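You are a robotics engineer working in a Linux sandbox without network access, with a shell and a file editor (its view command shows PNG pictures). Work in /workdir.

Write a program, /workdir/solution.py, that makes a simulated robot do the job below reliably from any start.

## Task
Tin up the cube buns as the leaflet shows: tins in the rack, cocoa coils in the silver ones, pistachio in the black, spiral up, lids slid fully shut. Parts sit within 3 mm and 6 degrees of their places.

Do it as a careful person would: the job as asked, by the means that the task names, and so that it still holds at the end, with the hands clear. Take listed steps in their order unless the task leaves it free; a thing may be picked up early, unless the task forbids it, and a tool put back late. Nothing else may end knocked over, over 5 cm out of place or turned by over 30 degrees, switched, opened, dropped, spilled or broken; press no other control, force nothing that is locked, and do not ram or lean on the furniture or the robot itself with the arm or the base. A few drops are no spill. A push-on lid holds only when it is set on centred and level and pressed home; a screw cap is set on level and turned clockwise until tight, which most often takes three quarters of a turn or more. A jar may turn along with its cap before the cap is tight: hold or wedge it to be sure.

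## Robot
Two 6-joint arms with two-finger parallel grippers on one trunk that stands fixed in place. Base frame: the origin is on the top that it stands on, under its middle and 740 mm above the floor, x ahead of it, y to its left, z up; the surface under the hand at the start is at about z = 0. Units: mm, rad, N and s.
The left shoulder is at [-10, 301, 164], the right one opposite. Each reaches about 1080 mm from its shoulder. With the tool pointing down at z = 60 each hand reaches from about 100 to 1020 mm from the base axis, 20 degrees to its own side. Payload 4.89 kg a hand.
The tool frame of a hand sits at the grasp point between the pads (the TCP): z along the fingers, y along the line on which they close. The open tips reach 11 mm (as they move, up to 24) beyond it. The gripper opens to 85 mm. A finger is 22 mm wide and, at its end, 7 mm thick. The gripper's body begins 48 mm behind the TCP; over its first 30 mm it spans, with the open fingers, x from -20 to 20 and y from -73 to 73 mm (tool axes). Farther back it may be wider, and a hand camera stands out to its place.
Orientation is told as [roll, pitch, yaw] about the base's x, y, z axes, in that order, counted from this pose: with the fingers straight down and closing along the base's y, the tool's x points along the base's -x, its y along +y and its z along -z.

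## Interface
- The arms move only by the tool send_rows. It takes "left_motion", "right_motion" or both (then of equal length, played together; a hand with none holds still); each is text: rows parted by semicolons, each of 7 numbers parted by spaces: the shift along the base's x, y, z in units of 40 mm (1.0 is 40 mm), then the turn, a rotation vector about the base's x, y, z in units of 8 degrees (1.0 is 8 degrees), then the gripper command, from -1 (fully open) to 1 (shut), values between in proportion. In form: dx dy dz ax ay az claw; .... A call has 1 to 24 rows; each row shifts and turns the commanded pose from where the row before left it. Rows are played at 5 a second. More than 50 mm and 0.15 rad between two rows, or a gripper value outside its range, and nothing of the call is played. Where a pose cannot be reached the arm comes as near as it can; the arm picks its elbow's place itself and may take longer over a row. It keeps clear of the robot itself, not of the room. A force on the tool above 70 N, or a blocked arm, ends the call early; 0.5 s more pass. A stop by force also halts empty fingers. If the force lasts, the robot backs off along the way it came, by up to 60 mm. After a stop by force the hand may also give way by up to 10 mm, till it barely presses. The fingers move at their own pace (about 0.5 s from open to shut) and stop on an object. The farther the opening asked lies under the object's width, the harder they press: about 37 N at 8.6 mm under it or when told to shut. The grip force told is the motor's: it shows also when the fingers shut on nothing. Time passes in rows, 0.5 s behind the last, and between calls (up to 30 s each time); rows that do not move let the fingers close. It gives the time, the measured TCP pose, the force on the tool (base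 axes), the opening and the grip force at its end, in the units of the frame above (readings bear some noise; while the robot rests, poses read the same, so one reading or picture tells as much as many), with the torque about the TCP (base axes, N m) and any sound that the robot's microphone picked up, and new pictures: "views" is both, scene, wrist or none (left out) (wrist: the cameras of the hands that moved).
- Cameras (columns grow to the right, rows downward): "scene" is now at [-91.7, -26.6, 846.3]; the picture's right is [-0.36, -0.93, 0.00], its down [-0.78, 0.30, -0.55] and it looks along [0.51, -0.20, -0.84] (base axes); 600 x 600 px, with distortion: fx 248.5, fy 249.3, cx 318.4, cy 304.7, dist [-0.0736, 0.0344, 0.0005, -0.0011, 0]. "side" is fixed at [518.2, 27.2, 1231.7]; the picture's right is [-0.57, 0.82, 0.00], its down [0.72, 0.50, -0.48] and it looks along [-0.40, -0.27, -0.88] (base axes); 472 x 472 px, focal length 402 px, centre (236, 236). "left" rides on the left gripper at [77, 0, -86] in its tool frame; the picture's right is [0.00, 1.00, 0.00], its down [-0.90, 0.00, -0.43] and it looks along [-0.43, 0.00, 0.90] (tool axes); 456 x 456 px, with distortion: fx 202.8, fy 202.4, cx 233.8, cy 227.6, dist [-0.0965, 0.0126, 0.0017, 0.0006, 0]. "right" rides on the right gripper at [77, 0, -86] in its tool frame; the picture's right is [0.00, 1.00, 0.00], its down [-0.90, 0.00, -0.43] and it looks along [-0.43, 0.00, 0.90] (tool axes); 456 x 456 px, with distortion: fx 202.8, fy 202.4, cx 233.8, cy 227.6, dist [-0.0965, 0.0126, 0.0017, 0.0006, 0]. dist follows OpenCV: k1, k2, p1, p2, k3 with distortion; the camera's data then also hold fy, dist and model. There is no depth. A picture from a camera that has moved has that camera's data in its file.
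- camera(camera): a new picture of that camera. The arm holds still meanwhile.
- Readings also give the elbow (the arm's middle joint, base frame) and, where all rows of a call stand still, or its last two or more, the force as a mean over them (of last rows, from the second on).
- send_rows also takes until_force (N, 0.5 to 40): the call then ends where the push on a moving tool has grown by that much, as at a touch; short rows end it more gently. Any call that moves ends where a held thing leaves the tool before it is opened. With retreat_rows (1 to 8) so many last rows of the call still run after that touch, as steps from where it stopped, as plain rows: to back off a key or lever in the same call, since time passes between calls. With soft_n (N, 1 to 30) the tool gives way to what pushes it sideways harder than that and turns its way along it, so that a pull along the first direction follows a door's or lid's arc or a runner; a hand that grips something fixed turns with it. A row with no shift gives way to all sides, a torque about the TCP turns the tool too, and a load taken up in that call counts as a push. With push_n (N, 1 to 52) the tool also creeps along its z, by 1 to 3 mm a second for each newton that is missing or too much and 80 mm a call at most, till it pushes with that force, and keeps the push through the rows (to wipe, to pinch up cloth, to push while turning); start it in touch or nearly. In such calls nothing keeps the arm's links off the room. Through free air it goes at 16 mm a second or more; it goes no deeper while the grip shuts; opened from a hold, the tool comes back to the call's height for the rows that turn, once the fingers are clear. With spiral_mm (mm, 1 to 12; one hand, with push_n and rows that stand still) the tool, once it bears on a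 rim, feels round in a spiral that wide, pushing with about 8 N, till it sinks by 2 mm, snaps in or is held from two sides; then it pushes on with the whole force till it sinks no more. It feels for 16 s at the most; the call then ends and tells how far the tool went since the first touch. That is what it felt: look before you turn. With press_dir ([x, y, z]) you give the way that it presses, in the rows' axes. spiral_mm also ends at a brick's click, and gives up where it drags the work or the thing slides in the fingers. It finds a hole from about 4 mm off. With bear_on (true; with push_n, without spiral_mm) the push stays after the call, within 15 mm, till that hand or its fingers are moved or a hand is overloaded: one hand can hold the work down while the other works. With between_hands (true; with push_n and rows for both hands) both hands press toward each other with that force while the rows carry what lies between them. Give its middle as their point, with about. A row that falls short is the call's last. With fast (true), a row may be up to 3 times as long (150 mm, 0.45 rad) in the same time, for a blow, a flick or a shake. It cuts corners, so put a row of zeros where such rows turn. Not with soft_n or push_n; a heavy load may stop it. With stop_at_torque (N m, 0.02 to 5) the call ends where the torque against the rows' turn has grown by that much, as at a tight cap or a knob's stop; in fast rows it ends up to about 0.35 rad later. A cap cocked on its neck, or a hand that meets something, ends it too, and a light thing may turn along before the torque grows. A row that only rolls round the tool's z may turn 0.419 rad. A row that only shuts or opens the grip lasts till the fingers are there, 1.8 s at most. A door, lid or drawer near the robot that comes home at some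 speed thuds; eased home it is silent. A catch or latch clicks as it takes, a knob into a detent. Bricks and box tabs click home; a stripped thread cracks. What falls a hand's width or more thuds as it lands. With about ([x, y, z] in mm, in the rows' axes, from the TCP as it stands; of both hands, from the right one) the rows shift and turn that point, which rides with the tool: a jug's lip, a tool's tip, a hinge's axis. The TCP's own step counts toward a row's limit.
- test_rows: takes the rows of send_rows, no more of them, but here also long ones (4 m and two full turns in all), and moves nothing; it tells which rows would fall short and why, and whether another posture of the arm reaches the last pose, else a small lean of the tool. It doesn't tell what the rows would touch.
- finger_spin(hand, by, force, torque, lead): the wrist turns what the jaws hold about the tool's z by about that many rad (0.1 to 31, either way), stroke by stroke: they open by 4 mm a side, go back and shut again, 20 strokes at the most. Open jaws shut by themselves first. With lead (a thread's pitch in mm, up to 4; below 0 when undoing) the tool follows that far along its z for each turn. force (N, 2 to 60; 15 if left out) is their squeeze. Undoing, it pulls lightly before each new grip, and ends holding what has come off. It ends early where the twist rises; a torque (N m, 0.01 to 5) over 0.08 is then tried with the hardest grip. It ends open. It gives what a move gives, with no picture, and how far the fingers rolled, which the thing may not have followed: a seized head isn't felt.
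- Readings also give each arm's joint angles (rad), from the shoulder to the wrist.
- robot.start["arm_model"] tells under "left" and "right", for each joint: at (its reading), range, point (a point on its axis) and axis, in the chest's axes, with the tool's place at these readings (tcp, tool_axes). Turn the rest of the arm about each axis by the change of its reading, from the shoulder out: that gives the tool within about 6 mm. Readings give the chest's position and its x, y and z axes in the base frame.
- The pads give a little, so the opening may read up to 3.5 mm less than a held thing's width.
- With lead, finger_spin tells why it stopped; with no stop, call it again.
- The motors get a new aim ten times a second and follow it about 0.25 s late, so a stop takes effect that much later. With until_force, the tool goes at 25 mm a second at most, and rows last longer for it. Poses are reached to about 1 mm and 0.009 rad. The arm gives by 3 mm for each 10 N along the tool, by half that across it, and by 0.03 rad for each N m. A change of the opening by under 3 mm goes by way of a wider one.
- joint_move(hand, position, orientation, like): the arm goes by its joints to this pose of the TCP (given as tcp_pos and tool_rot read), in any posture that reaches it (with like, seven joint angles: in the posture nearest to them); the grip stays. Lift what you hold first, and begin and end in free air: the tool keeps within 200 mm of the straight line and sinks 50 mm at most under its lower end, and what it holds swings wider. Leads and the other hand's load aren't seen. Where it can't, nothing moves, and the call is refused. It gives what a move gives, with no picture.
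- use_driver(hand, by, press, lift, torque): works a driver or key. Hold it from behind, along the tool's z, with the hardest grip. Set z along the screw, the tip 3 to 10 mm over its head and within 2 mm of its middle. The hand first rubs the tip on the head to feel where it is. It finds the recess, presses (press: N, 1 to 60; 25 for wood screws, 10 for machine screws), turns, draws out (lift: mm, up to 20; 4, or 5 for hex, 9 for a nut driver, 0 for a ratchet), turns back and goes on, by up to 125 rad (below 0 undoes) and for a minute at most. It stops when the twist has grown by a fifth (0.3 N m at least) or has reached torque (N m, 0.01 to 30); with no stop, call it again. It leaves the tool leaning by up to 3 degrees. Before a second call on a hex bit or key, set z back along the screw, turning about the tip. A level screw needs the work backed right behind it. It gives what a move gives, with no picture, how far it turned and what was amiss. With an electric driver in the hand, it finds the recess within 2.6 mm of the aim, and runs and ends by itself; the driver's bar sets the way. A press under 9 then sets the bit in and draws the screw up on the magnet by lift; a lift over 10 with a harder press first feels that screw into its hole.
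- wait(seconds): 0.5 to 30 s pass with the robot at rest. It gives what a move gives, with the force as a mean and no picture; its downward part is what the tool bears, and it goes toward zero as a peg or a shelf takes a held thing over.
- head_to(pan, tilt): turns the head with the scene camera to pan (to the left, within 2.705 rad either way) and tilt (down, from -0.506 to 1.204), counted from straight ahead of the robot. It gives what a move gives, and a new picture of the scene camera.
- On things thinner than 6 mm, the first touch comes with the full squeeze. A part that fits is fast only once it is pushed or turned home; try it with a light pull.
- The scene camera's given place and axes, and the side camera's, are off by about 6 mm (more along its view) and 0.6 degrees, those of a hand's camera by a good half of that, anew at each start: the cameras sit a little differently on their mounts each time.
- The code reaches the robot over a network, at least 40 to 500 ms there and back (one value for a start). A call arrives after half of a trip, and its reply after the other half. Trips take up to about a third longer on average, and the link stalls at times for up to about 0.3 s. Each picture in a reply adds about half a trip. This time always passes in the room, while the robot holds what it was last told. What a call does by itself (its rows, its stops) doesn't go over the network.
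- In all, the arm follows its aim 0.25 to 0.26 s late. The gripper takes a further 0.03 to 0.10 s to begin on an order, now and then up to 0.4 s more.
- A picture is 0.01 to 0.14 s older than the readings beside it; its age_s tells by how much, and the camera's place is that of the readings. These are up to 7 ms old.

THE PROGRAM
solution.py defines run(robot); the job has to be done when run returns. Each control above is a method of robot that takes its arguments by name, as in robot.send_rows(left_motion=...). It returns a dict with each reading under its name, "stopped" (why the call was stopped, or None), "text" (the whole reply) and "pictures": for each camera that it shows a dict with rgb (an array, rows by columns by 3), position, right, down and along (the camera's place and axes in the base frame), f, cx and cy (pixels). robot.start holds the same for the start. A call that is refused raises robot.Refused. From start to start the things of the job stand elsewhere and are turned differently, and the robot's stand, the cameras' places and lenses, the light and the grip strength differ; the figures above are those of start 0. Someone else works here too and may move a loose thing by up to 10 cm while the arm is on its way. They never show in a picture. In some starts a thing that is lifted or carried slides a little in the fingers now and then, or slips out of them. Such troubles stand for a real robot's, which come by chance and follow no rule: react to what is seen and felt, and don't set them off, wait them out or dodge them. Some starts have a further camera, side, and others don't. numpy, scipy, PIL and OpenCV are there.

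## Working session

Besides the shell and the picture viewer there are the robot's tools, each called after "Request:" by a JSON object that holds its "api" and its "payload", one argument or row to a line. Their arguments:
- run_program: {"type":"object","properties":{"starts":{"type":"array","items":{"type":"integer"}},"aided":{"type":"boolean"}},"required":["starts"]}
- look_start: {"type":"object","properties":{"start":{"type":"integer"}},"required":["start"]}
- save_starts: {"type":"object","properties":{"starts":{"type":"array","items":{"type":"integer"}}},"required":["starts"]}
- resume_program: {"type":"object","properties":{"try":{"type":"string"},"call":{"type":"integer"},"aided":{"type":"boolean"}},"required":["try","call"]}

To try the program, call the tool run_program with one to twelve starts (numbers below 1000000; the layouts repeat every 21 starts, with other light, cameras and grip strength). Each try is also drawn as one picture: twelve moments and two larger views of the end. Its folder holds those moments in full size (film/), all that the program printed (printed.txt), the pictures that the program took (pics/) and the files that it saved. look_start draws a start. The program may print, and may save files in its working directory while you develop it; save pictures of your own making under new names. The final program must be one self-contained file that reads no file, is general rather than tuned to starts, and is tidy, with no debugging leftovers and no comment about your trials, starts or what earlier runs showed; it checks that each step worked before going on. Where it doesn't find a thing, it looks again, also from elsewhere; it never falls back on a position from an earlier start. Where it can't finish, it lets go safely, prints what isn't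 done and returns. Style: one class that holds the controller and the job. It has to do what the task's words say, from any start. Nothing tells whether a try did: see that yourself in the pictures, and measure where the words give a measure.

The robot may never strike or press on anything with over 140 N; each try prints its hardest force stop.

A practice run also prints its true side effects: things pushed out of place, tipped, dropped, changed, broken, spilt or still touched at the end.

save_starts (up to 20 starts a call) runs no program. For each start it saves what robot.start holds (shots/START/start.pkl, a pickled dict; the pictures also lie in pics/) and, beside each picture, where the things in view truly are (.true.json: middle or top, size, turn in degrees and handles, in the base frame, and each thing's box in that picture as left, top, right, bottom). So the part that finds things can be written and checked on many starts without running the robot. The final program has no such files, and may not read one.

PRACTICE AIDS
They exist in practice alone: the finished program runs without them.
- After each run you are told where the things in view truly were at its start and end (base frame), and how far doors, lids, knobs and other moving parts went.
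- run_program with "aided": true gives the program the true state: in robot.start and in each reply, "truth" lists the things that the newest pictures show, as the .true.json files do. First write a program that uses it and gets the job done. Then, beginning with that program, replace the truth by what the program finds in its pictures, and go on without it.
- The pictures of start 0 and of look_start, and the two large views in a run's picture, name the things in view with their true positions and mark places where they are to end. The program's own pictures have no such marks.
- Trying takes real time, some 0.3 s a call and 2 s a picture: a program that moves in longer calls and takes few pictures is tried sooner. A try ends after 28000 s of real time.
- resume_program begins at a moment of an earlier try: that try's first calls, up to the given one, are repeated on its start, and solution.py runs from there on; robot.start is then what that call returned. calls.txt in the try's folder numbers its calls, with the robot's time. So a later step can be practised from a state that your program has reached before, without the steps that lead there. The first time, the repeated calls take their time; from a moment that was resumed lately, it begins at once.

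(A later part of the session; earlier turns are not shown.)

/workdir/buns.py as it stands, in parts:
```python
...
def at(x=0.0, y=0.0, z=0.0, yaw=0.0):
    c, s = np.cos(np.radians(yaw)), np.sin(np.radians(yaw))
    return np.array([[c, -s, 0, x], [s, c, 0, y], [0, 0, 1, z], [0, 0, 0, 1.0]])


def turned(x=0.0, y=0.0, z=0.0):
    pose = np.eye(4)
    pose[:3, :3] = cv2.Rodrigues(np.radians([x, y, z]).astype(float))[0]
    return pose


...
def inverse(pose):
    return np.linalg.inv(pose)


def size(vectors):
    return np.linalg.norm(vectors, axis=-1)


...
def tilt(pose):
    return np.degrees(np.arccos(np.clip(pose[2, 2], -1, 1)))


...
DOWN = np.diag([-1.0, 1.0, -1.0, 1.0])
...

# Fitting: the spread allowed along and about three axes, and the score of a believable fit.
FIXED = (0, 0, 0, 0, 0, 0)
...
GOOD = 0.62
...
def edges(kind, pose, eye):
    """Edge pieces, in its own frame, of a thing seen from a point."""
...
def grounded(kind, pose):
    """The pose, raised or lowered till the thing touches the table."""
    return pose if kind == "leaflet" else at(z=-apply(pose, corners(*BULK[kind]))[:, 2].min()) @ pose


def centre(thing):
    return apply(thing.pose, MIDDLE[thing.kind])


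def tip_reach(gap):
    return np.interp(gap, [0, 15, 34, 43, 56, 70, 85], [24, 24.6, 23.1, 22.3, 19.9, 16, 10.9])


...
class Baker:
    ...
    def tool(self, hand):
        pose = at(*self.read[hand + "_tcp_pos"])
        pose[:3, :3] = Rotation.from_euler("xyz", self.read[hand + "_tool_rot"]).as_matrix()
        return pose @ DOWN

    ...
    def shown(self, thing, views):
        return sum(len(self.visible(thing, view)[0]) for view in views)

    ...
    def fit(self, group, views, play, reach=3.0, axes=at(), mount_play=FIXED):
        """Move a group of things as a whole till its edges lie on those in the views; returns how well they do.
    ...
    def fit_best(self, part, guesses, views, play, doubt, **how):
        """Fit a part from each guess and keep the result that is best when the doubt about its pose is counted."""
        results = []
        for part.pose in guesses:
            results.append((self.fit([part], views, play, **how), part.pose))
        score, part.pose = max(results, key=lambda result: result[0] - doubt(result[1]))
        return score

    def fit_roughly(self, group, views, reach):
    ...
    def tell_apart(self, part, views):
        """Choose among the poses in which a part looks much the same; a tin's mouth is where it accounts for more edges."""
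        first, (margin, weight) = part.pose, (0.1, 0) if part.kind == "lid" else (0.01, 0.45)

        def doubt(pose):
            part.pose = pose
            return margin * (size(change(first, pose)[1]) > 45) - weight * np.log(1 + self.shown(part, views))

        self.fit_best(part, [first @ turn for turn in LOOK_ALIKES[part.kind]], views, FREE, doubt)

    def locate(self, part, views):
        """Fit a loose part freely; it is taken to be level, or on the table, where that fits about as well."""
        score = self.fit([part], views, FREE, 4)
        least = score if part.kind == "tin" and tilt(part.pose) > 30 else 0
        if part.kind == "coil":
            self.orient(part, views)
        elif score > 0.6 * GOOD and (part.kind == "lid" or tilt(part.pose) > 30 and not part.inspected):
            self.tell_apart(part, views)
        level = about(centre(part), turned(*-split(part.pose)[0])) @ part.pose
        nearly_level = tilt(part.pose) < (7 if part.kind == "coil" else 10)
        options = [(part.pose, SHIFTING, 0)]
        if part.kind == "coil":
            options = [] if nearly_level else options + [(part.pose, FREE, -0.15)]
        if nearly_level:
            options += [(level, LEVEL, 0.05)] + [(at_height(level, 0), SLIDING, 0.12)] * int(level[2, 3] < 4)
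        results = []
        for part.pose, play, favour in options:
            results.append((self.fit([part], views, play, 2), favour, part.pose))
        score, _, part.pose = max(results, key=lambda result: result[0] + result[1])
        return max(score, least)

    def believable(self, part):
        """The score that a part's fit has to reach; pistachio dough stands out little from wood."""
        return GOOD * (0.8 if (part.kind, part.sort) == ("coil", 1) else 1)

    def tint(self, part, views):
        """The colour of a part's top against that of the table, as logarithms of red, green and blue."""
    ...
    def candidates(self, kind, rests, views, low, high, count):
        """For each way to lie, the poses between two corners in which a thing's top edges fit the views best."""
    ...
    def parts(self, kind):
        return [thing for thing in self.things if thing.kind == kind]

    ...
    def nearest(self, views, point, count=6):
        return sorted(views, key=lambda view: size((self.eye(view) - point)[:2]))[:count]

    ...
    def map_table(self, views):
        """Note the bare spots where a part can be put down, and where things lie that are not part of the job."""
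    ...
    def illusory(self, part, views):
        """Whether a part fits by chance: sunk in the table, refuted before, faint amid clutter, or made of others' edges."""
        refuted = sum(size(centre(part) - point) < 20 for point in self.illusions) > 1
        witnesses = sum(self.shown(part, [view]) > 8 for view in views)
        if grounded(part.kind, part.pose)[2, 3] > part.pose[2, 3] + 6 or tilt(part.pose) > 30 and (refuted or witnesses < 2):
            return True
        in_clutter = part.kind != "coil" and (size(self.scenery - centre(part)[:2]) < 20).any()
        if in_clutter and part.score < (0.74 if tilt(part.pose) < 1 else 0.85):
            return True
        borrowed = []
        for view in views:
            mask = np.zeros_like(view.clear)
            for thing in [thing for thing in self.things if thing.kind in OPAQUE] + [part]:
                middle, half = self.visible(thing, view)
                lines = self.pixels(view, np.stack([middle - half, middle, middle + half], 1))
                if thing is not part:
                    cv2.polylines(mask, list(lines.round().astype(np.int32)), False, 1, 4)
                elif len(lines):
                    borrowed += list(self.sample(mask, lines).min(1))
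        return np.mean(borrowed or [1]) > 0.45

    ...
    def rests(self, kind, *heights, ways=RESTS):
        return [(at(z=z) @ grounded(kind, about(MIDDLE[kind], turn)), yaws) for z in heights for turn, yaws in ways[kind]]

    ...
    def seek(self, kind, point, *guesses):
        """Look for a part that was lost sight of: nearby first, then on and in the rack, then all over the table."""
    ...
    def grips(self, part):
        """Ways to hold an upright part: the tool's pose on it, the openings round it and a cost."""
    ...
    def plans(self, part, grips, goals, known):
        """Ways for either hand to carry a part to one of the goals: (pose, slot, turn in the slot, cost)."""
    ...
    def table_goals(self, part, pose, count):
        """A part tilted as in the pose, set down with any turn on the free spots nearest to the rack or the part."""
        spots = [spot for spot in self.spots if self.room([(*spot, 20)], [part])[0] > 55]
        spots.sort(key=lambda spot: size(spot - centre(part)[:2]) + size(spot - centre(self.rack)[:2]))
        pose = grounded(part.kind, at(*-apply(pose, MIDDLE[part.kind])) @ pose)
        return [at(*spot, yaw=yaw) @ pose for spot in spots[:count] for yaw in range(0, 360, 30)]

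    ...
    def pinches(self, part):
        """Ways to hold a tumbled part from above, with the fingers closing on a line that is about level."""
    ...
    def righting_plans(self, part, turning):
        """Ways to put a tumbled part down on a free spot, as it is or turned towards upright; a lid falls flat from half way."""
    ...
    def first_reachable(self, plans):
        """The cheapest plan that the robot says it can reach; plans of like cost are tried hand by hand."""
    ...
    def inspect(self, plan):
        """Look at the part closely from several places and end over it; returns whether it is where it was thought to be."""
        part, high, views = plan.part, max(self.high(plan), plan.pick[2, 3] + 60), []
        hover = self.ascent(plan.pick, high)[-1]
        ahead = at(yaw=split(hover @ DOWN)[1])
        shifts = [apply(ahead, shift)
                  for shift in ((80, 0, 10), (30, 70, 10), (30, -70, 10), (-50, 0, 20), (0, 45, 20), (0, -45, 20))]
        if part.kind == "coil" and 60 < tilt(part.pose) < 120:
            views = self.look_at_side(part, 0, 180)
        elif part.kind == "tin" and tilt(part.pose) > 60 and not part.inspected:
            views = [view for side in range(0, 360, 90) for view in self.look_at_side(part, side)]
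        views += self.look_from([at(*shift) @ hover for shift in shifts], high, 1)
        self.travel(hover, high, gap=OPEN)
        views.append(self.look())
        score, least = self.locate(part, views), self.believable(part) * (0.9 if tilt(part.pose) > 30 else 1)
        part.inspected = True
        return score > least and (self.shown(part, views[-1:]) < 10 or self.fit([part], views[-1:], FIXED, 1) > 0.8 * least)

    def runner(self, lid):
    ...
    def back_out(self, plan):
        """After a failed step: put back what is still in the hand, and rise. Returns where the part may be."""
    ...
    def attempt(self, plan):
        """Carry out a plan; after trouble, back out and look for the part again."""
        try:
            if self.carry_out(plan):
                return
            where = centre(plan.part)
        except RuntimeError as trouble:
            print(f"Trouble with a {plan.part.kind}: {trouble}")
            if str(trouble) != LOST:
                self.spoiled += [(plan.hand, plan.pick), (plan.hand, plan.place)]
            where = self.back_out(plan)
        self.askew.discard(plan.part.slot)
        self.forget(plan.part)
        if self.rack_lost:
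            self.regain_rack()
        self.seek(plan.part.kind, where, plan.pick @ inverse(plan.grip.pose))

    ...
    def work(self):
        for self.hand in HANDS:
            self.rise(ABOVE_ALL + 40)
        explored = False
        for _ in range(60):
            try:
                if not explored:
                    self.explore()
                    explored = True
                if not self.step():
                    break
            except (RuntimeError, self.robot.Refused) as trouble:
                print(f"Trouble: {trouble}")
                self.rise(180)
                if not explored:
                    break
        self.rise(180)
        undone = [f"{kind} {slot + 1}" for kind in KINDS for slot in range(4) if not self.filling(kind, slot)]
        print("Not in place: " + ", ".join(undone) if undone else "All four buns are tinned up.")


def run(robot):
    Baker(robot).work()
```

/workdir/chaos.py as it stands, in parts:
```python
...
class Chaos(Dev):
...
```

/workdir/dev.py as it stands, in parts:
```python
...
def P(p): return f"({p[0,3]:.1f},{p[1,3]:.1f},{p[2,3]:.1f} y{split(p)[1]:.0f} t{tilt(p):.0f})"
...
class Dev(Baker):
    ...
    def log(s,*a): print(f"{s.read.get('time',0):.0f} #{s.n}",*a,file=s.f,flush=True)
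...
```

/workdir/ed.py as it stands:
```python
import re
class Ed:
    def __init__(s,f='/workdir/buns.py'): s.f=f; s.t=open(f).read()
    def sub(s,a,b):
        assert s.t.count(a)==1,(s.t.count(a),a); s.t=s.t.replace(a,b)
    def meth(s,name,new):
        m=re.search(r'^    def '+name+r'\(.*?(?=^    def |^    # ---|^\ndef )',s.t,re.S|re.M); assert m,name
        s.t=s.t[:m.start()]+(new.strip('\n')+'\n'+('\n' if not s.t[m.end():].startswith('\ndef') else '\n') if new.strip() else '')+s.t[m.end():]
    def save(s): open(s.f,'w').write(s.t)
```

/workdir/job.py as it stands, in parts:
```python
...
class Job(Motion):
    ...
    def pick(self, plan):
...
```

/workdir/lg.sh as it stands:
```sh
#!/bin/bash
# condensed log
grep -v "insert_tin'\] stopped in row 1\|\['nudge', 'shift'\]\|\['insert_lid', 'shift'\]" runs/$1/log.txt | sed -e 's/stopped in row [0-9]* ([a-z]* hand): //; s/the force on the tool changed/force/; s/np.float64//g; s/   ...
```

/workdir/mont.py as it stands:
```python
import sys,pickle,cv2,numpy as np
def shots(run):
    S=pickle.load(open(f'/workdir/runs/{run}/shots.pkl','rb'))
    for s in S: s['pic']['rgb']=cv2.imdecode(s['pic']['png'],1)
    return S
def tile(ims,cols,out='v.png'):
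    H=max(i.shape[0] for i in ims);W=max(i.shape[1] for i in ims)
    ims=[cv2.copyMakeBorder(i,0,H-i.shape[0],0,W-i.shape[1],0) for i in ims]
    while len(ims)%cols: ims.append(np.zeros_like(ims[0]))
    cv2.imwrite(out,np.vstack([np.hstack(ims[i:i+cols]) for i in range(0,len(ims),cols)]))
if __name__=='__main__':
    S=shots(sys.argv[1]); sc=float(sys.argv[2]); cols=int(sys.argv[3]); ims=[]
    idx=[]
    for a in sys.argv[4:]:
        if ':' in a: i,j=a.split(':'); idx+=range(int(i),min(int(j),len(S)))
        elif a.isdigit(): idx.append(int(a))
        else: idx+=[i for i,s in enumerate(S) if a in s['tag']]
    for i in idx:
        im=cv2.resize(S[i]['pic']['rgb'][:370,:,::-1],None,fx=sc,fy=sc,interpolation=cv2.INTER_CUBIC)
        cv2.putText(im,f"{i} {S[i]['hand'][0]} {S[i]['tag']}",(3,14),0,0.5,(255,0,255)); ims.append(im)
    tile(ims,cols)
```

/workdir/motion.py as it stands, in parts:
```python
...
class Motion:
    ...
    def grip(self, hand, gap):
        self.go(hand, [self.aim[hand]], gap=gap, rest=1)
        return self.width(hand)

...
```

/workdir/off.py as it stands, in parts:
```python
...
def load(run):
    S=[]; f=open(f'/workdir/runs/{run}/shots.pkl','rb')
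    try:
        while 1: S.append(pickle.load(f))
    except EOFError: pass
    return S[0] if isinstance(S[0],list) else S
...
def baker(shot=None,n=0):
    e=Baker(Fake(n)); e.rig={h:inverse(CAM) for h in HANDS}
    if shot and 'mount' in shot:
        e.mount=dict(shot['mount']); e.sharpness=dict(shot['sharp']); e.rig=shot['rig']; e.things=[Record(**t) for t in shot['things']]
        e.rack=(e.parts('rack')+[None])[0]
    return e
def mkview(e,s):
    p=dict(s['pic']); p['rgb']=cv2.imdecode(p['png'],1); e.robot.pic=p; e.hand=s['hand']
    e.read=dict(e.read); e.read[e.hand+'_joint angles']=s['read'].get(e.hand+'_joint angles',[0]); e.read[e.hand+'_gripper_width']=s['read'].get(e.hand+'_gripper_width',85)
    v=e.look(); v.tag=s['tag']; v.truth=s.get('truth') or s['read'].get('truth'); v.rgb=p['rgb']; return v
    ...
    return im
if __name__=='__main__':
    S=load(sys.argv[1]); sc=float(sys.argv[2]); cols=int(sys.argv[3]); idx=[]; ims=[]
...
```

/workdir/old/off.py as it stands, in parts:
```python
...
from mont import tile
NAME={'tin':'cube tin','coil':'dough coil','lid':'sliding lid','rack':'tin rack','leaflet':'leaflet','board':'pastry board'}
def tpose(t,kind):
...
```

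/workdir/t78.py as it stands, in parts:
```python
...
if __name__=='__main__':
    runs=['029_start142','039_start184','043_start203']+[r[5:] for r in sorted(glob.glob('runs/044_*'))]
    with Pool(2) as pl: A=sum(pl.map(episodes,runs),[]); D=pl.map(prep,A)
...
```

```bash
cd /workdir && python - <<'E'
from ed import Ed
e=Ed()
e.sub('else (0.01, 0.45)','else (0.01, 0.2)')
e.sub('''        least = score if part.kind == "tin" and tilt(part.pose) > 30 else 0
''','')
e.sub("        return max(score, least)\n","        return score\n")
e.meth('believable','''
    def believable(self, part):
        """The score that a part's fit has to reach; pistachio dough and a tin's mirroring sides stand out little from wood."""
        return GOOD * (0.8 if (part.kind, part.sort) == ("coil", 1) else 0.88 if tumbled_tin(part) else 1)
''')
e.sub('''def tip_reach(gap):''','''def tumbled_tin(thing):
    return thing.kind == "tin" and tilt(thing.pose) > 30


def tip_reach(gap):''')
e.sub('''(part.kind == "lid" or tilt(part.pose) > 30 and not part.inspected)''','''(part.kind == "lid" or tumbled_tin(part) and not part.inspected)''')
e.sub('''        return score > least and (self.shown(part, views[-1:]) < 10 or self.fit([part], views[-1:], FIXED, 1) > 0.8 * least)
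''','''        if tumbled_tin(part) or self.shown(part, views[-1:]) < 10:
            return score > least
        return score > least and self.fit([part], views[-1:], FIXED, 1) > 0.8 * least
''')
e.save()
E
cat > t81.py <<'E'
from off import *
from multiprocessing import Pool
import itertools
cv2.setNumThreads(1)
def f(run):
    S=load(run); out=[]
    n0=next(i for i,s in enumerate(S) if s['tag']=='inspect'); e0=baker(S[n0]); e0.map_table([mkview(e0,s) for s in S[:n0] if s['tag']=='survey'])
    seen=0
    for key,g in itertools.groupby(list(enumerate(S))[n0:],key=lambda a:(a[1]['tag'],a[1]['hand'])):
        g=list(g)
        if key[0] not in('seek','survey'): continue
        seen+=1
        if seen>16: break
        e=baker(g[0][1]); e.scenery=e0.scenery; V=[mkview(e,s) for _,s in g]; old=e.parts('tin')
        T={tuple(t['centre']):t for _,s in g for t in s['truth'] if 'cube tin' in t['name'] and not any(size(centre(o)-t['centre'])<15 for o in old)}
        c=np.mean([v.tool[:2,3] for v in V],0); lo,hi=(c-240,c+240) if key[0]=='seek' else ((-30,-850),(680,850))
        F=[]
        for pose in e.candidates('tin',e.rests('tin',2),V,lo,hi,9-len(old)):
            p=Record(kind='tin',pose=pose,slot=None,sort=None,inspected=False); near=e.nearest(V,centre(p)); p.score=e.locate(p,near)
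            if p.score>.5 and not e.illusory(p,near):
                F.append((any(size(centre(p)-k)<8 for k in T),round(float(p.score),2),e.shown(p,near),int(tilt(p.pose)),tuple(centre(p).round().astype(int).tolist())))
        F.sort(key=lambda a:-(a[1]-.5)*a[2]); K=[]
        for a in F:
            if all(size(np.subtract(a[4],b[4]))>28 for b in K): K.append(a)
        vis=[(t['tilt'],sum(e.shown(Record(kind='tin',pose=at(*k)@turned(x=180)@at(z=-28)),[v])>20 for v in V)) for k,t in T.items() if (np.array(k[:2])>lo).all() and (np.array(k[:2])<hi).all()]
        out.append((run[4:],g[0][0],key[0],vis,K))
    return out
if __name__=='__main__':
    with Pool(2) as pl: O=sum(pl.map(f,['029_start142','039_start184']+[r[5:] for r in sorted(glob.glob('runs/044_*'))]),[])
    pickle.dump(O,open('cubes4.pkl','wb'))
    print('true tumbled',sorted((a[1],a[2]) for o in O for a in o[4] if a[0] and a[3]>30))
    print('false',sorted((a[1],a[2],a[3]) for o in O for a in o[4] if not a[0]))
    for o in O:
        if sum(n>1 for _,n in o[3])>sum(a[0] for a in o[4]): print('missed',o[:4])
E
time python t81.py
```

```text
true tumbled [(0.61, 248), (0.65, 234), (0.66, 84), (0.66, 183), (0.66, 237), (0.68, 178), (0.68, 270), (0.69, 166), (0.69, 167), (0.69, 174), (0.7, 201), (0.7, 204), (0.71, 177), (0.71, 191), (0.71, 191), (0.71, 237), (0.72, 123), (0.72, 191), (0.72, 204), (0.72, 206), (0.73, 247), (0.74, 198), (0.75, 126), (0.76, 184), (0.76, 186), (0.76, 194), (0.77, 152), (0.77, 184), (0.8, 261), (0.81, 118), (0.83, 153), (0.84, 165), (0.84, 237), (0.86, 190), (0.87, 275), (0.92, 232), (0.95, 106), (0.96, 169), (0.96, 204), (0.97, 170), (1.02, 201), (1.18, 154)]
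false [(0.5, 164, 84), (0.5, 166, 90), (0.51, 60, 84), (0.51, 189, 89), (0.52, 100, 92), (0.52, 122, 86), (0.52, 173, 87), (0.52, 174, 88), (0.52, 273, 89), (0.53, 112, 91), (0.53, 179, 85), (0.53, 250, 88), (0.54, 121, 83), (0.54, 142, 86), (0.54, 248, 89), (0.55, 216, 91), (0.56, 134, 84), (0.56, 178, 89), (0.56, 252, 89), (0.57, 149, 84), (0.58, 144, 87), (0.59, 93, 87), (0.59, 118, 92), (0.6, 219, 85), (0.72, 99, 83), (0.76, 105, 83), (0.8, 78, 84), (0.91, 74, 102), (0.94, 74, 101)]
missed ('start207', 48, 'seek', [(86, 4)])
missed ('start209', 30, 'seek', [(90, 4)])
missed ('start209', 48, 'seek', [(0, 4), (90, 4)])
missed ('start209', 54, 'seek', [(86, 3), (90, 2)])
missed ('start209', 64, 'seek', [(0, 4), (90, 4)])
missed ('start209', 88, 'survey', [(90, 4)])
missed ('start209', 95, 'survey', [(90, 5)])
missed ('start209', 113, 'survey', [(90, 3)])
missed ('start209', 120, 'survey', [(90, 5)])
missed ('start209', 141, 'survey', [(90, 5)])
missed ('start209', 148, 'survey', [(90, 4)])
real	2m23.876s
user	4m33.464s
sys	0m0.864s
```

```bash
cd /workdir && python - <<'E'
from ed import Ed
e=Ed()
e.sub('else 0.88 if tumbled_tin(part) else 1)','else 0.93 if tumbled_tin(part) else 1)')
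e.sub('''        if tumbled_tin(part) or self.shown(part, views[-1:]) < 10:
            return score > least
        return score > least and self.fit([part], views[-1:], FIXED, 1) > 0.8 * least
''','''        if tumbled_tin(part):
            return score > 0.9 * least
        return score > least and (self.shown(part, views[-1:]) < 10 or self.fit([part], views[-1:], FIXED, 1) > 0.8 * least)
''')
e.sub('''        witnesses = sum(self.shown(part, [view]) > 8 for view in views)
        if grounded(part.kind, part.pose)[2, 3] > part.pose[2, 3] + 6 or tilt(part.pose) > 30 and (refuted or witnesses < 2):
''','''        shown = np.array([self.shown(part, [view]) for view in views])
        glimpsed = (shown > 8).sum() < 2 or part.kind == "tin" and shown.sum() < 110
        if grounded(part.kind, part.pose)[2, 3] > part.pose[2, 3] + 6 or tilt(part.pose) > 30 and (refuted or glimpsed):
''')
e.sub('''"""Whether a part fits by chance: sunk in the table, refuted before, faint amid clutter, or made of others' edges."""''','''"""Whether a part fits by chance: sunk in the table, refuted, barely seen, faint amid clutter, or made of others' edges."""''')
e.sub('''            where = centre(plan.part)
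''','''            where, guess = centre(plan.part), plan.part.pose
''')
e.sub('''            where = self.back_out(plan)
''','''            where, guess = self.back_out(plan), plan.pick @ inverse(plan.grip.pose)
''')
e.sub("self.seek(plan.part.kind, where, plan.pick @ inverse(plan.grip.pose))","self.seek(plan.part.kind, where, guess)")
e.sub("for _ in range(60):","for _ in range(80):")
e.save()
E
awk 'length>130{print FILENAME": "FNR" "length}' buns.py; for r in 043_start200 043_start204 043_start206; do echo == $r; ./lg.sh $r 175 | grep -B9 -A3 "BACK OUT.*\(pocket\|slide\|slipped\)" | cut -c1-175; done
```

```text
buns.py: 841 131
== 043_start200
201 #33 PLAN tin (139.8,164.7,0.0 y154 t0) -> 1 right lean 0/0 w 56 cost 16 
209 #35 inspect 1.02 0.94 (139.7,164.8,0.0 y154 t0) [-0.1 0.1 0. ] ERR[ 0.7 -0.2 0. ] tilt0
222 #36 hold q0.80 [ 0.3 -0.1 -0.9] [ 0.2 -0.6 -0.1] w 56.2 rack q1.06 [0. 0.] ERR[-0.5 -0.1 1.3] tilt0 
238 #38 verify tin True q-1.00 [0.4 1.2 0. ] [ 0. 0. -0.] rack q1.02 [-0.3 0.3] ERR[0.9 0.3 0. ] tilt0
259 #38 PLAN tin (72.8,287.3,0.0 y68 t0) -> 2 left lean 45/45 w 56 cost 87 
269 #40 inspect 1.01 0.87 (72.8,286.7,0.0 y68 t0) [-0. -0.7 0. ] ERR[ 0.8 -0.3 0. ] tilt0
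282 #41 hold q1.02 [0.5 0.4 0.9] [ 0. 0.6 -0.1] w 56.1 rack q0.75 [-0. 0.] ERR[ 0.3 -0. 0.3] tilt0 
291 #42 hold q1.02 [-0.1 0.7 0.9] [-0. 0.7 -0.1] w 56.1 rack q0.69 [-0. 0.] ERR[ 0.8 -0. 0.6] tilt0 
298 #43 hold q1.02 [0.3 0.3 0.8] [-0. 0.7 -0.1] w 56.1 rack q0.69 [-0. -0.] ERR[ 0.1 -0.4 0.5] tilt0 
309 #43 BACK OUT holding True the tin does not go into its pocket
320 #43 stop ['back_out', 'put_down'] force [ 69.5 278.2 54.5] F [ 0.4 0.8 -0.2] w 56.1 []
325 #43 SEEK tin [ 69.9 258. 104.8]
342 #47 discover tin ['(73.8,287.6,0.0 y68 t0) s0 q0.88 l-0.8 ERR[ 0.8 0.6 -0. ] tilt0'] 
== 043_start204
469 #84 stop ['lay_lid', 'shift'] force [182.9 -80.5 87.1] F [ 0. -0.3 0.5] w 2.7 []
488 #86 verify lid True q0.91 [ 2. 1. 51.] [0. 0. 0.2] rack q0.92 [0.5 1.1] ERR[-0.4 1. -0.3] tilt0
488 #86 PLAN lid (225.3,-194.4,0.0 y-12 t0) -> 2 right lean 15/15 w 3 cost 27 
493 #88 inspect 0.85 0.88 (225.7,-194.4,0.0 y-12 t0) [ 0.3 -0. 0. ] ERR[-0.3 0.6 -0.3] tilt0
508 #89 hold q0.87 [-1.6 0.9 7.6] [ 0.1 0.1 -0. ] w 2.9 rack q0.85 [0. 0.] ERR[ 0.6 -0.2 -0.8] tilt2 tin ERR[0.1 0.4 0. ] tilt0
518 #90 hold q0.87 [-0.8 1.1 5.3] [0.1 0.2 0.1] w 3.2 rack q0.79 [ 0. -0.] ERR[0.6 0. 0.3] tilt2 tin ERR[0.1 0.4 0. ] tilt0
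525 #90 stop ['lay_lid', 'shift'] force [181.7 5.5 92.5] F [ 0. -0.2 1.4] w 3.2 []
545 #90 stop ['lay_lid', 'shift'] force [182.5 6.1 93.1] F [ 0.4 -0.2 1. ] w 2.9 []
547 #90 stop ['insert_lid', 'slide_lid'] force [202. 5.2 93.6] F [1.7 0.5 3.2] w 2.9 []
551 #90 BACK OUT holding True the lid does not slide on
560 #90 stop ['back_out', 'put_down'] force [ 222.8 -225.7 42.7] F [ 0.4 -0.4 -0.3] w 2.8 []
564 #90 SEEK lid [ 223.6 -225.6 91.5]
572 #94 discover lid ['(224.3,-194.6,0.0 y-12 t0) sNone q0.92 l0.6 ERR[-0.7 0.4 -0.3] tilt0'] 
== 043_start206
345 #73 PLAN coil (137.3,139.3,0.0 y0 t0) -> 2 right lean 0/0 w 42 cost 12 
350 #75 inspect 0.90 0.87 (138.1,139.2,0.0 y0 t0) [ 0.8 -0.1 0. ] ERR[ 0.1 0.2 -0.3] tilt0
359 #76 hold q0.85 [-0.6 0.4 0. ] [ 0. 0. -0.1] w 42.6 rack q0.83 [0. 0.] ERR[-0.1 0.9 0.4] tilt0 
372 #78 content 0 q0.91 [2.1 1.2] ERR[-0.7 0.2 -0.3] tilt0 tin ERR[0.1 0.3 0. ] tilt0
372 #78 nudge
386 #80 content 0 q0.94 [ 0.3 -0.9] ERR[-0.8 0.1 -0.3] tilt0 tin ERR[ 0.1 -0.6 0. ] tilt0
386 #80 PLAN lid (388.2,-340.3,0.0 y-66 t0) -> 0 right lean 0/0 w 3 cost 8 
390 #82 inspect 0.85 0.86 (388.6,-339.6,0.0 y-66 t0) [0.4 0.6 0. ] ERR[-0.4 0.4 -0.3] tilt0
405 #83 hold q0.79 [0.5 0.4 9. ] [-0. -0.1 -0. ] w 2.6 ERR[-0.7 0.4 1.2] tilt1 tin ERR[-0.3 0.3 0. ] tilt0
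405 #83 BACK OUT holding True the part has slipped
415 #83 stop ['back_out', 'put_down'] force [ 362.1 -352. 43.7] F [ 1. -0.1 0.7] w 2.6 []
416 #83 stop ['back_out', 'put_down'] force [ 362.1 -352.1 43.7] F [-0.3 0.5 1.6] w 2.6 []
419 #83 SEEK lid [ 361.7 -352.8 92.6]
--
519 #97 verify lid True q0.90 [ 0.7 0.8 51. ] [0. 0. 0.5] rack q0.90 [ 0. -0.3] ERR[-1. 0.3 -0.3] tilt0
519 #97 PLAN lid (238.8,-237.8,0.0 y-19 t0) -> 2 right lean 15/15 w 3 cost 33 
524 #99 inspect 0.94 0.95 (239.4,-237.3,0.0 y-19 t0) [0.5 0.5 0. ] ERR[ 0.4 -0.3 -0.3] tilt0
539 #100 hold q0.76 [-2.5 -0.3 6.6] [ 0.1 -0.2 -0.1] w 2.8 rack q0.73 [0. 0.] ERR[-0.1 -1.2 0.5] tilt1 tin ERR[-0. -0.3 0. ] tilt0
547 #101 hold q0.70 [-2.4 0.2 5. ] [ 0. -0.1 0.1] w 2.9 rack q0.77 [ 0.8 -0.9] ERR[-0.1 -1.1 1.3] tilt1 tin ERR[ 0.9 -0.1 0. ] tilt0
551 #101 stop ['lay_lid', 'shift'] force [198.4 -27.3 93.1] F [-0.1 0.3 2. ] w 3.3 []
563 #101 stop ['insert_lid', 'slide_lid'] force [230.1 -25.2 95.5] F [-0.3 -0.4 4. ] w 3.2 []
564 #101 stop ['insert_lid', 'slide_lid'] force [231.3 -25.3 95.4] F [0.2 1.1 5. ] w 3.2 []
565 #101 stop ['insert_lid', 'slide_lid'] force [231.3 -25.3 95.4] F [-0.6 0.1 4.5] w 3.2 []
570 #101 BACK OUT holding True the lid does not slide on
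579 #101 stop ['back_out', 'put_down'] force [ 233.4 -266.1 42.4] F [ 0.1 0.5 -0.5] w 2.9 []
582 #101 SEEK lid [ 233.3 -266.4 93. ]
591 #105 discover lid ['(239.4,-236.8,0.0 y-19 t0) sNone q0.95 l0.6 ERR[-0.6 0.2 -0.3] tilt0'] 
```

```bash
cd /workdir && sed -i 's/"""Whether a part fits by chance: sunk in the table, refuted, barely seen, faint amid clutter, or made of others. edges."""/"""Whether a part fits by chance: sunk in the table, refuted, barely seen, faint amid clutter or made of other edges."""/' buns.py && awk 'length>130{print FILENAME": "FNR" "length}' buns.py; sed -n '/^259 #38/,/^4[0-9][0-9] .*verify tin/p' runs/043_start200/log.txt | sed 's/np.float64//g; s/  */ /g' | cut -c1-170 | head -30
```

```text
259 #38 PLAN tin (72.8,287.3,0.0 y68 t0) -> 2 left lean 45/45 w 56 cost 87 cpu 0.2
269 #40 inspect 1.01 0.87 (72.8,286.7,0.0 y68 t0) [-0. -0.7 0. ] ERR[ 0.8 -0.3 0. ] tilt0
282 #41 hold q1.02 [0.5 0.4 0.9] [ 0. 0.6 -0.1] w 56.1 rack q0.75 [-0. 0.] ERR[ 0.3 -0. 0.3] tilt0 
289 #41 stop ['carry_out', 'insert_tin'] stopped in row 1 (left hand): the force on the tool changed [263.7 -1.6 72.3] F [ 0.5 -0.5 -1.4] w 56.1 []
291 #42 hold q1.02 [-0.1 0.7 0.9] [-0. 0.7 -0.1] w 56.1 rack q0.69 [-0. 0.] ERR[ 0.8 -0. 0.6] tilt0 
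297 #42 stop ['carry_out', 'insert_tin'] stopped in row 1 (left hand): the force on the tool changed [264.8 -1.6 75.6] F [-0.6 -1.6 -0.9] w 56.1 []
298 #43 hold q1.02 [0.3 0.3 0.8] [-0. 0.7 -0.1] w 56.1 rack q0.69 [-0. -0.] ERR[ 0.1 -0.4 0.5] tilt0 
307 #43 stop ['carry_out', 'insert_tin'] stopped in row 1 (left hand): the force on the tool changed [265.2 -1. 67.4] F [ 0.2 -1. -0.6] w 56.1 []
309 #43 BACK OUT holding True the tin does not go into its pocket
320 #43 stop ['back_out', 'put_down'] stopped in row 6 (left hand): the force on the tool changed [ 69.5 278.2 54.5] F [ 0.4 0.8 -0.2] w 56.1 []
325 #43 SEEK tin [ 69.9 258. 104.8]
342 #47 discover tin ['(73.8,287.6,0.0 y68 t0) s0 q0.88 l-0.8 ERR[ 0.8 0.6 -0. ] tilt0'] cpu 2.2
342 #47 truth [([73.0, 287.0, 28.0], 0)]
342 #47 PLAN tin (73.8,287.6,0.0 y68 t0) -> 2 left lean 30/30 w 56 cost 72 cpu 0.1
357 #49 inspect 0.87 0.88 (73.2,287.1,0.0 y68 t0) [-0.6 -0.5 0. ] ERR[ 0.2 0.1 -0. ] tilt0
372 #50 hold q0.94 [ 1.5 0.5 -0.5] [-0.1 0.5 -0. ] w 56.1 rack q0.79 [0. 0.] ERR[0.7 0.7 0.2] tilt0 
381 #50 stop ['carry_out', 'insert_tin'] stopped in row 1 (left hand): the force on the tool changed [265. 13.2 58.7] F [-0.8 -0.6 1.2] w 56.1 []
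389 #52 verify tin True q-1.00 [-0.5 1.1 0. ] [0. 0. 0.3] rack q0.91 [-1. 0.2] ERR[ 0.9 -0.2 0. ] tilt0
389 #52 PLAN tin (185.3,477.4,1.2 y125 t0) -> 3 left lean 30/30 w 64 cost 130 cpu 0.1
399 #54 inspect 0.99 0.92 (185.4,477.5,0.0 y125 t0) [ 0.1 0.1 -1.2] ERR[1.4 0.5 0. ] tilt0
414 #55 hold q1.04 [ 2.3 0.3 -1.2] [ 0.1 -0.1 -0. ] w 63.7 rack q0.88 [0. 0.] ERR[0.5 0.3 1.3] tilt0 
422 #55 stop ['carry_out', 'insert_tin'] stopped in row 1 (left hand): the force on the tool changed [271.9 -81. 57.5] F [-0.3 -1.1 0.7] w 63.7 []
432 #57 verify tin True q-1.00 [ 0.7 -0.1 0. ] [ 0. 0. -0.] rack q0.78 [0. 0.5] ERR[1.1 0.1 0. ] tilt0
```

```bash
cd /workdir && cp buns.py old/buns_v13.py && cat > solution.py <<'E'
import sys; sys.path.insert(0,'/workdir')
from chaos import *
class TinsOnly(Chaos):
    def grasp(s,plan):
        return Dev.grasp(s,plan) if plan.part.sort==1 else super().grasp(plan)
    def open_slots(s,kind): return [k for k in super().open_slots(kind) if k%2==0]
    def step(s):
        if s.open_slots('tin') and s.searches['tin']<2 and s.n<130: return super().step()
        if hasattr(s,'done'): return False
        s.done=1
        for stage in range(8):
            lying=[c for c in s.parts('coil') if tilt(c.pose)>30]
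            if stage==0:
                c=min(s.parts('coil'),key=lambda c:size(centre(c)[:2]-(250,0)))
                plan=s.first_reachable(s.plans(c,s.grips(c),[(g,None,0,0) for g in s.table_goals(c,turned(x=90),3)],{}))
            elif not lying: s.log('ALL UPRIGHT',len(s.parts('coil'))); break
            elif s.done==1:
                c=lying[0]; a=s.rng.uniform(-60,60)
                plan=s.first_reachable(s.plans(c,[g for g in s.pinches(c) if g.width==27],[(at(yaw=a)@at(71,0,21.2,r-np.degrees(np.arctan2(c.pose[1,2],c.pose[0,2])))@at(*-centre(c))@c.pose,None,0,0) for r in (90,270)],{})); s.done=2
            else: plan=s.first_reachable(s.righting_plans(lying[0],True)) or s.first_reachable(s.righting_plans(lying[0],False))
            s.log('STAGE',stage,plan and (P(plan.part.pose),P(plan.goal),plan.hand,plan.grip.width,round(tilt(plan.pick@DOWN))))
            if not plan: break
            s.attempt(plan)
        return False
def run(robot):
    Chaos.MODE=dict(tin=['tumble']); Chaos.PROB=1; Chaos.PER=dict(tin=2,coil=0,lid=0)
    TinsOnly(robot).work()
E
python -c "import solution"
```

```text
(no output)
```

Request:
{"api": "run_program", "payload": {
  "starts": [203,208,194,199],
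  "aided": true
}}

```text
start 203: the program ran to its end; ended at 901 s after 651 calls; force stops 0; side effects: none; picture: runs/045_start203/film.png
truly, at the start (base frame, mm): tin rack middle [212.0, -91.0, 15.0], turned -90.0 degrees; cube tin middle [40.0, 99.0, 28.0], turned -160.0 degrees; cocoa dough coil middle [162.0, 199.0, 14.0], turned 150.0 degrees; sliding lid middle [334.0, -329.0, 13.0], turned 112.0 degrees; cube tin middle [66.0, 273.0, 28.0], turned -125.0 degrees; pistachio dough coil middle [-1.0, -245.0, 14.0], turned -125.0 degrees; sliding lid middle [216.0, -390.0, 13.0], turned -91.0 degrees; cube tin middle [369.0, 269.0, 28.0], turned -153.0 degrees; cocoa dough coil middle [306.0, 34.0, 22.0], turned -23.0 degrees; sliding lid middle [97.0, -189.0, 13.0], turned 154.0 degrees; cube tin middle [94.0, -75.0, 28.0], turned 85.0 degrees; pistachio dough coil middle [400.0, -94.0, 14.0], turned -16.0 degrees; sliding lid middle [325.0, -510.0, 13.0], turned -98.0 degrees; leaflet middle [542.0, -159.0, 133.0], turned -90.0 degrees; pastry board middle [326.0, -100.0, 4.0], turned -90.0 degrees
truly, at the end (base frame, mm): tin rack middle [212.0, -91.0, 15.0], turned -90.0 degrees; cube tin middle [221.0, -135.0, 31.0], turned 90.0 degrees; cocoa dough coil middle [162.0, 199.0, 14.0], turned 150.0 degrees; sliding lid middle [334.0, -329.0, 13.0], turned 112.0 degrees; cube tin middle [66.0, 273.0, 28.0], turned -125.0 degrees; pistachio dough coil middle [-1.0, -245.0, 14.0], turned -125.0 degrees; sliding lid middle [216.0, -390.0, 13.0], turned -91.0 degrees; cube tin middle [245.0, 347.0, 30.0], turned 141.0 degrees; cocoa dough coil middle [374.0, 271.0, 14.0], turned 93.0 degrees; sliding lid middle [97.0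, -189.0, 13.0], turned 154.0 degrees; cube tin middle [97.0, -75.0, 28.0], turned 81.0 degrees; pistachio dough coil middle [400.0, -94.0, 14.0], turned -16.0 degrees; sliding lid middle [325.0, -510.0, 13.0], turned -98.0 degrees; drying board middle [356.0, 415.0, 10.0], turned -90.0 degrees; docker frame middle [356.0, 422.0, 24.0], turned -180.0 degrees; docker handle middle [204.0, 430.0, 12.0], turned -98.0 degrees
Trouble with a tin: the held thing left the tool
Trouble with a tin: the held thing left the tool
Trouble with a tin: the held thing left the tool
Trouble with a tin: something is in the way
Trouble with a tin: the fingers did not close on the part
Trouble with a coil: something is in the way
Not in place: tin 1, tin 2, tin 4, coil 1, coil 2, coil 3, coil 4, lid 1, lid 2, lid 3, lid 4

start 208: the program ran to its end; ended at 593 s after 431 calls; force stops 0; side effects: none; picture: runs/045_start208/film.png
truly, at the start (base frame, mm): tin rack middle [252.0, -50.0, 15.0], turned -90.0 degrees; cube tin middle [447.0, 145.0, 28.0], turned 42.0 degrees; cocoa dough coil middle [99.0, 11.0, 14.0], turned -138.0 degrees; sliding lid middle [121.0, -102.0, 13.0], turned 65.0 degrees; cube tin middle [273.0, 237.0, 28.0], turned 74.0 degrees; pistachio dough coil middle [469.0, -240.0, 19.0], turned -63.0 degrees; sliding lid middle [308.0, -303.0, 13.0], turned -76.0 degrees; cube tin middle [291.0, 329.0, 28.0], turned -79.0 degrees; cocoa dough coil middle [155.0, 107.0, 14.0], turned -175.0 degrees; sliding lid middle [453.0, -388.0, 13.0], turned -156.0 degrees; cube tin middle [39.0, 135.0, 28.0], turned -54.0 degrees; pistachio dough coil middle [439.0, 271.0, 14.0], turned 115.0 degrees; sliding lid middle [190.0, -317.0, 13.0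], turned -19.0 degrees; leaflet middle [624.0, -95.0, 133.0], turned -92.0 degrees; pastry board middle [411.0, -89.0, 4.0], turned -81.0 degrees
truly, at the end (base frame, mm): tin rack middle [252.0, -50.0, 15.0], turned -90.0 degrees; cube tin middle [261.0, -93.0, 31.0], turned -90.0 degrees; cocoa dough coil middle [99.0, 11.0, 14.0], turned -138.0 degrees; sliding lid middle [121.0, -102.0, 13.0], turned 65.0 degrees; cube tin middle [273.0, 237.0, 28.0], turned 74.0 degrees; pistachio dough coil middle [469.0, -240.0, 19.0], turned -63.0 degrees; sliding lid middle [308.0, -303.0, 13.0], turned -76.0 degrees; cube tin middle [261.0, 82.0, 31.0], turned -90.0 degrees; cocoa dough coil middle [446.0, 148.0, 14.0], turned 6.0 degrees; sliding lid middle [453.0, -388.0, 13.0], turned -156.0 degrees; cube tin middle [39.0, 135.0, 28.0], turned -54.0 degrees; pistachio dough coil middle [424.0, 247.0, 14.0], turned 136.0 degrees; sliding lid middle [190.0, -317.0, 13.0], turned -19.0 degrees; leaflet middle [624.0, -95.0, 133.0], turned -92.0 degrees; pastry board middle [411.0, -89.0, 4.0], turned -81.0 degrees; drying board middle [406.0, 465.0, 10.0], turned -90.0 degrees
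Trouble with a tin: the held thing left the tool
Trouble with a tin: the held thing left the tool
Trouble with a coil: the held thing left the tool
Not in place: tin 2, tin 4, coil 1, coil 2, coil 3, coil 4, lid 1, lid 2, lid 3, lid 4

start 194: the program ran to its end; ended at 508 s after 412 calls; force stops 0; side effects: cube tin0 on the floor; picture: runs/045_start194/film.png
truly, at the start (base frame, mm): tin rack middle [252.0, -50.0, 15.0], turned -90.0 degrees; cube tin middle [245.0, 206.0, 28.0], turned -75.0 degrees; cocoa dough coil middle [154.0, -88.0, 14.0], turned 162.0 degrees; sliding lid middle [256.0, -340.0, 13.0], turned -92.0 degrees; cube tin middle [242.0, 315.0, 28.0], turned -95.0 degrees; pistachio dough coil middle [428.0, -197.0, 19.0], turned 145.0 degrees; sliding lid middle [44.0, -284.0, 13.0], turned -158.0 degrees; cube tin middle [73.0, 268.0, 28.0], turned 20.0 degrees; cocoa dough coil middle [78.0, -165.0, 14.0], turned 41.0 degrees; sliding lid middle [423.0, -402.0, 13.0], turned -4.0 degrees; cube tin middle [347.0, 187.0, 28.0], turned 176.0 degrees; pistachio dough coil middle [395.0, 31.0, 22.0], turned -55.0 degrees; sliding lid middle [360.0, -302.0, 13.0], turned -71.0 degrees; leaflet middle [588.0, 56.0, 133.0], turned -87.0 degrees; pastry board middle [405.0, -39.0, 4.0], turned -84.0 degrees
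truly, at the end (base frame, mm): tin rack middle [252.0, -50.0, 15.0], turned -90.0 degrees; cube tin middle [-89.0, 212.0, -712.0], turned 70.0 degrees; cocoa dough coil middle [154.0, -88.0, 14.0], turned 162.0 degrees; sliding lid middle [256.0, -340.0, 13.0], turned -92.0 degrees; cube tin middle [245.0, 336.0, 28.0], turned -91.0 degrees; pistachio dough coil middle [428.0, -197.0, 19.0], turned 145.0 degrees; sliding lid middle [44.0, -284.0, 13.0], turned -158.0 degrees; cube tin middle [262.0, 83.0, 31.0], turned 90.0 degrees; cocoa dough coil middle [78.0, -165.0, 14.0], turned 41.0 degrees; sliding lid middle [423.0, -402.0, 13.0], turned -4.0 degrees; cube tin middle [354.0, 189.0, 28.0], turned 168.0 degrees; pistachio dough coil middle [395.0, 31.0, 22.0], turned -55.0 degrees; sliding lid middle [360.0, -302.0, 13.0], turned -71.0 degrees; pastry board middle [405.0, -39.0, 4.0], turned -84.0 degrees
Trouble with a tin: the held thing left the tool
Trouble with a tin: the held thing left the tool
Trouble with a tin: the fingers did not close on the part
Trouble with a tin: the held thing left the tool
Not in place: tin 2, tin 3, tin 4, coil 1, coil 2, coil 3, coil 4, lid 1, lid 2, lid 3, lid 4

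start 199: the program ran to its end; ended at 578 s after 420 calls; force stops 0; side effects: none; picture: runs/045_start199/film.png
truly, at the start (base frame, mm): tin rack middle [129.0, 8.0, 15.0], turned -88.0 degrees; cube tin middle [386.0, 369.0, 28.0], turned 93.0 degrees; cocoa dough coil middle [409.0, 183.0, 22.0], turned 142.0 degrees; sliding lid middle [263.0, -107.0, 13.0], turned 113.0 degrees; cube tin middle [217.0, 249.0, 28.0], turned 166.0 degrees; pistachio dough coil middle [415.0, -114.0, 14.0], turned 137.0 degrees; sliding lid middle [174.0, -332.0, 13.0], turned 109.0 degrees; cube tin middle [406.0, 468.0, 28.0], turned -164.0 degrees; cocoa dough coil middle [455.0, 84.0, 22.0], turned 129.0 degrees; sliding lid middle [317.0, -220.0, 13.0], turned 165.0 degrees; cube tin middle [216.0, 338.0, 28.0], turned -98.0 degrees; pistachio dough coil middle [237.0, 166.0, 14.0], turned -6.0 degrees; sliding lid middle [260.0, 53.0, 13.0], turned 37.0 degrees; leaflet middle [609.0, 62.0, 133.0], turned -90.0 degrees; pastry board middle [416.0, 151.0, 4.0], turned -84.0 degrees; leaflet middle [630.0, -970.0, 133.0], turned -90.0 degrees
truly, at the end (base frame, mm): tin rack middle [129.0, 8.0, 15.0], turned -88.0 degrees; cube tin middle [140.0, -34.0, 31.0], turned -88.0 degrees; cocoa dough coil middle [409.0, 182.0, 22.0], turned 142.0 degrees; sliding lid middle [263.0, -107.0, 13.0], turned 113.0 degrees; cube tin middle [217.0, 249.0, 28.0], turned 166.0 degrees; pistachio dough coil middle [415.0, -114.0, 14.0], turned 137.0 degrees; sliding lid middle [174.0, -332.0, 13.0], turned 109.0 degrees; cube tin middle [132.0, 140.0, 31.0], turned 92.0 degrees; cocoa dough coil middle [455.0, 84.0, 22.0], turned 129.0 degrees;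 sliding lid middle [317.0, -220.0, 13.0], turned 165.0 degrees; cube tin middle [216.0, 338.0, 28.0], turned -98.0 degrees; pistachio dough coil middle [405.0, -303.0, 14.0], turned 11.0 degrees; sliding lid middle [260.0, 53.0, 13.0], turned 37.0 degrees; brownie pack middle [146.0, -635.0, 9.0], turned -4.0 degrees
Trouble with a tin: the held thing left the tool
Trouble with a tin: the held thing left the tool
Trouble with a coil: something is in the way
Not in place: tin 2, tin 4, coil 1, coil 2, coil 3, coil 4, lid 1, lid 2, lid 3, lid 4
```

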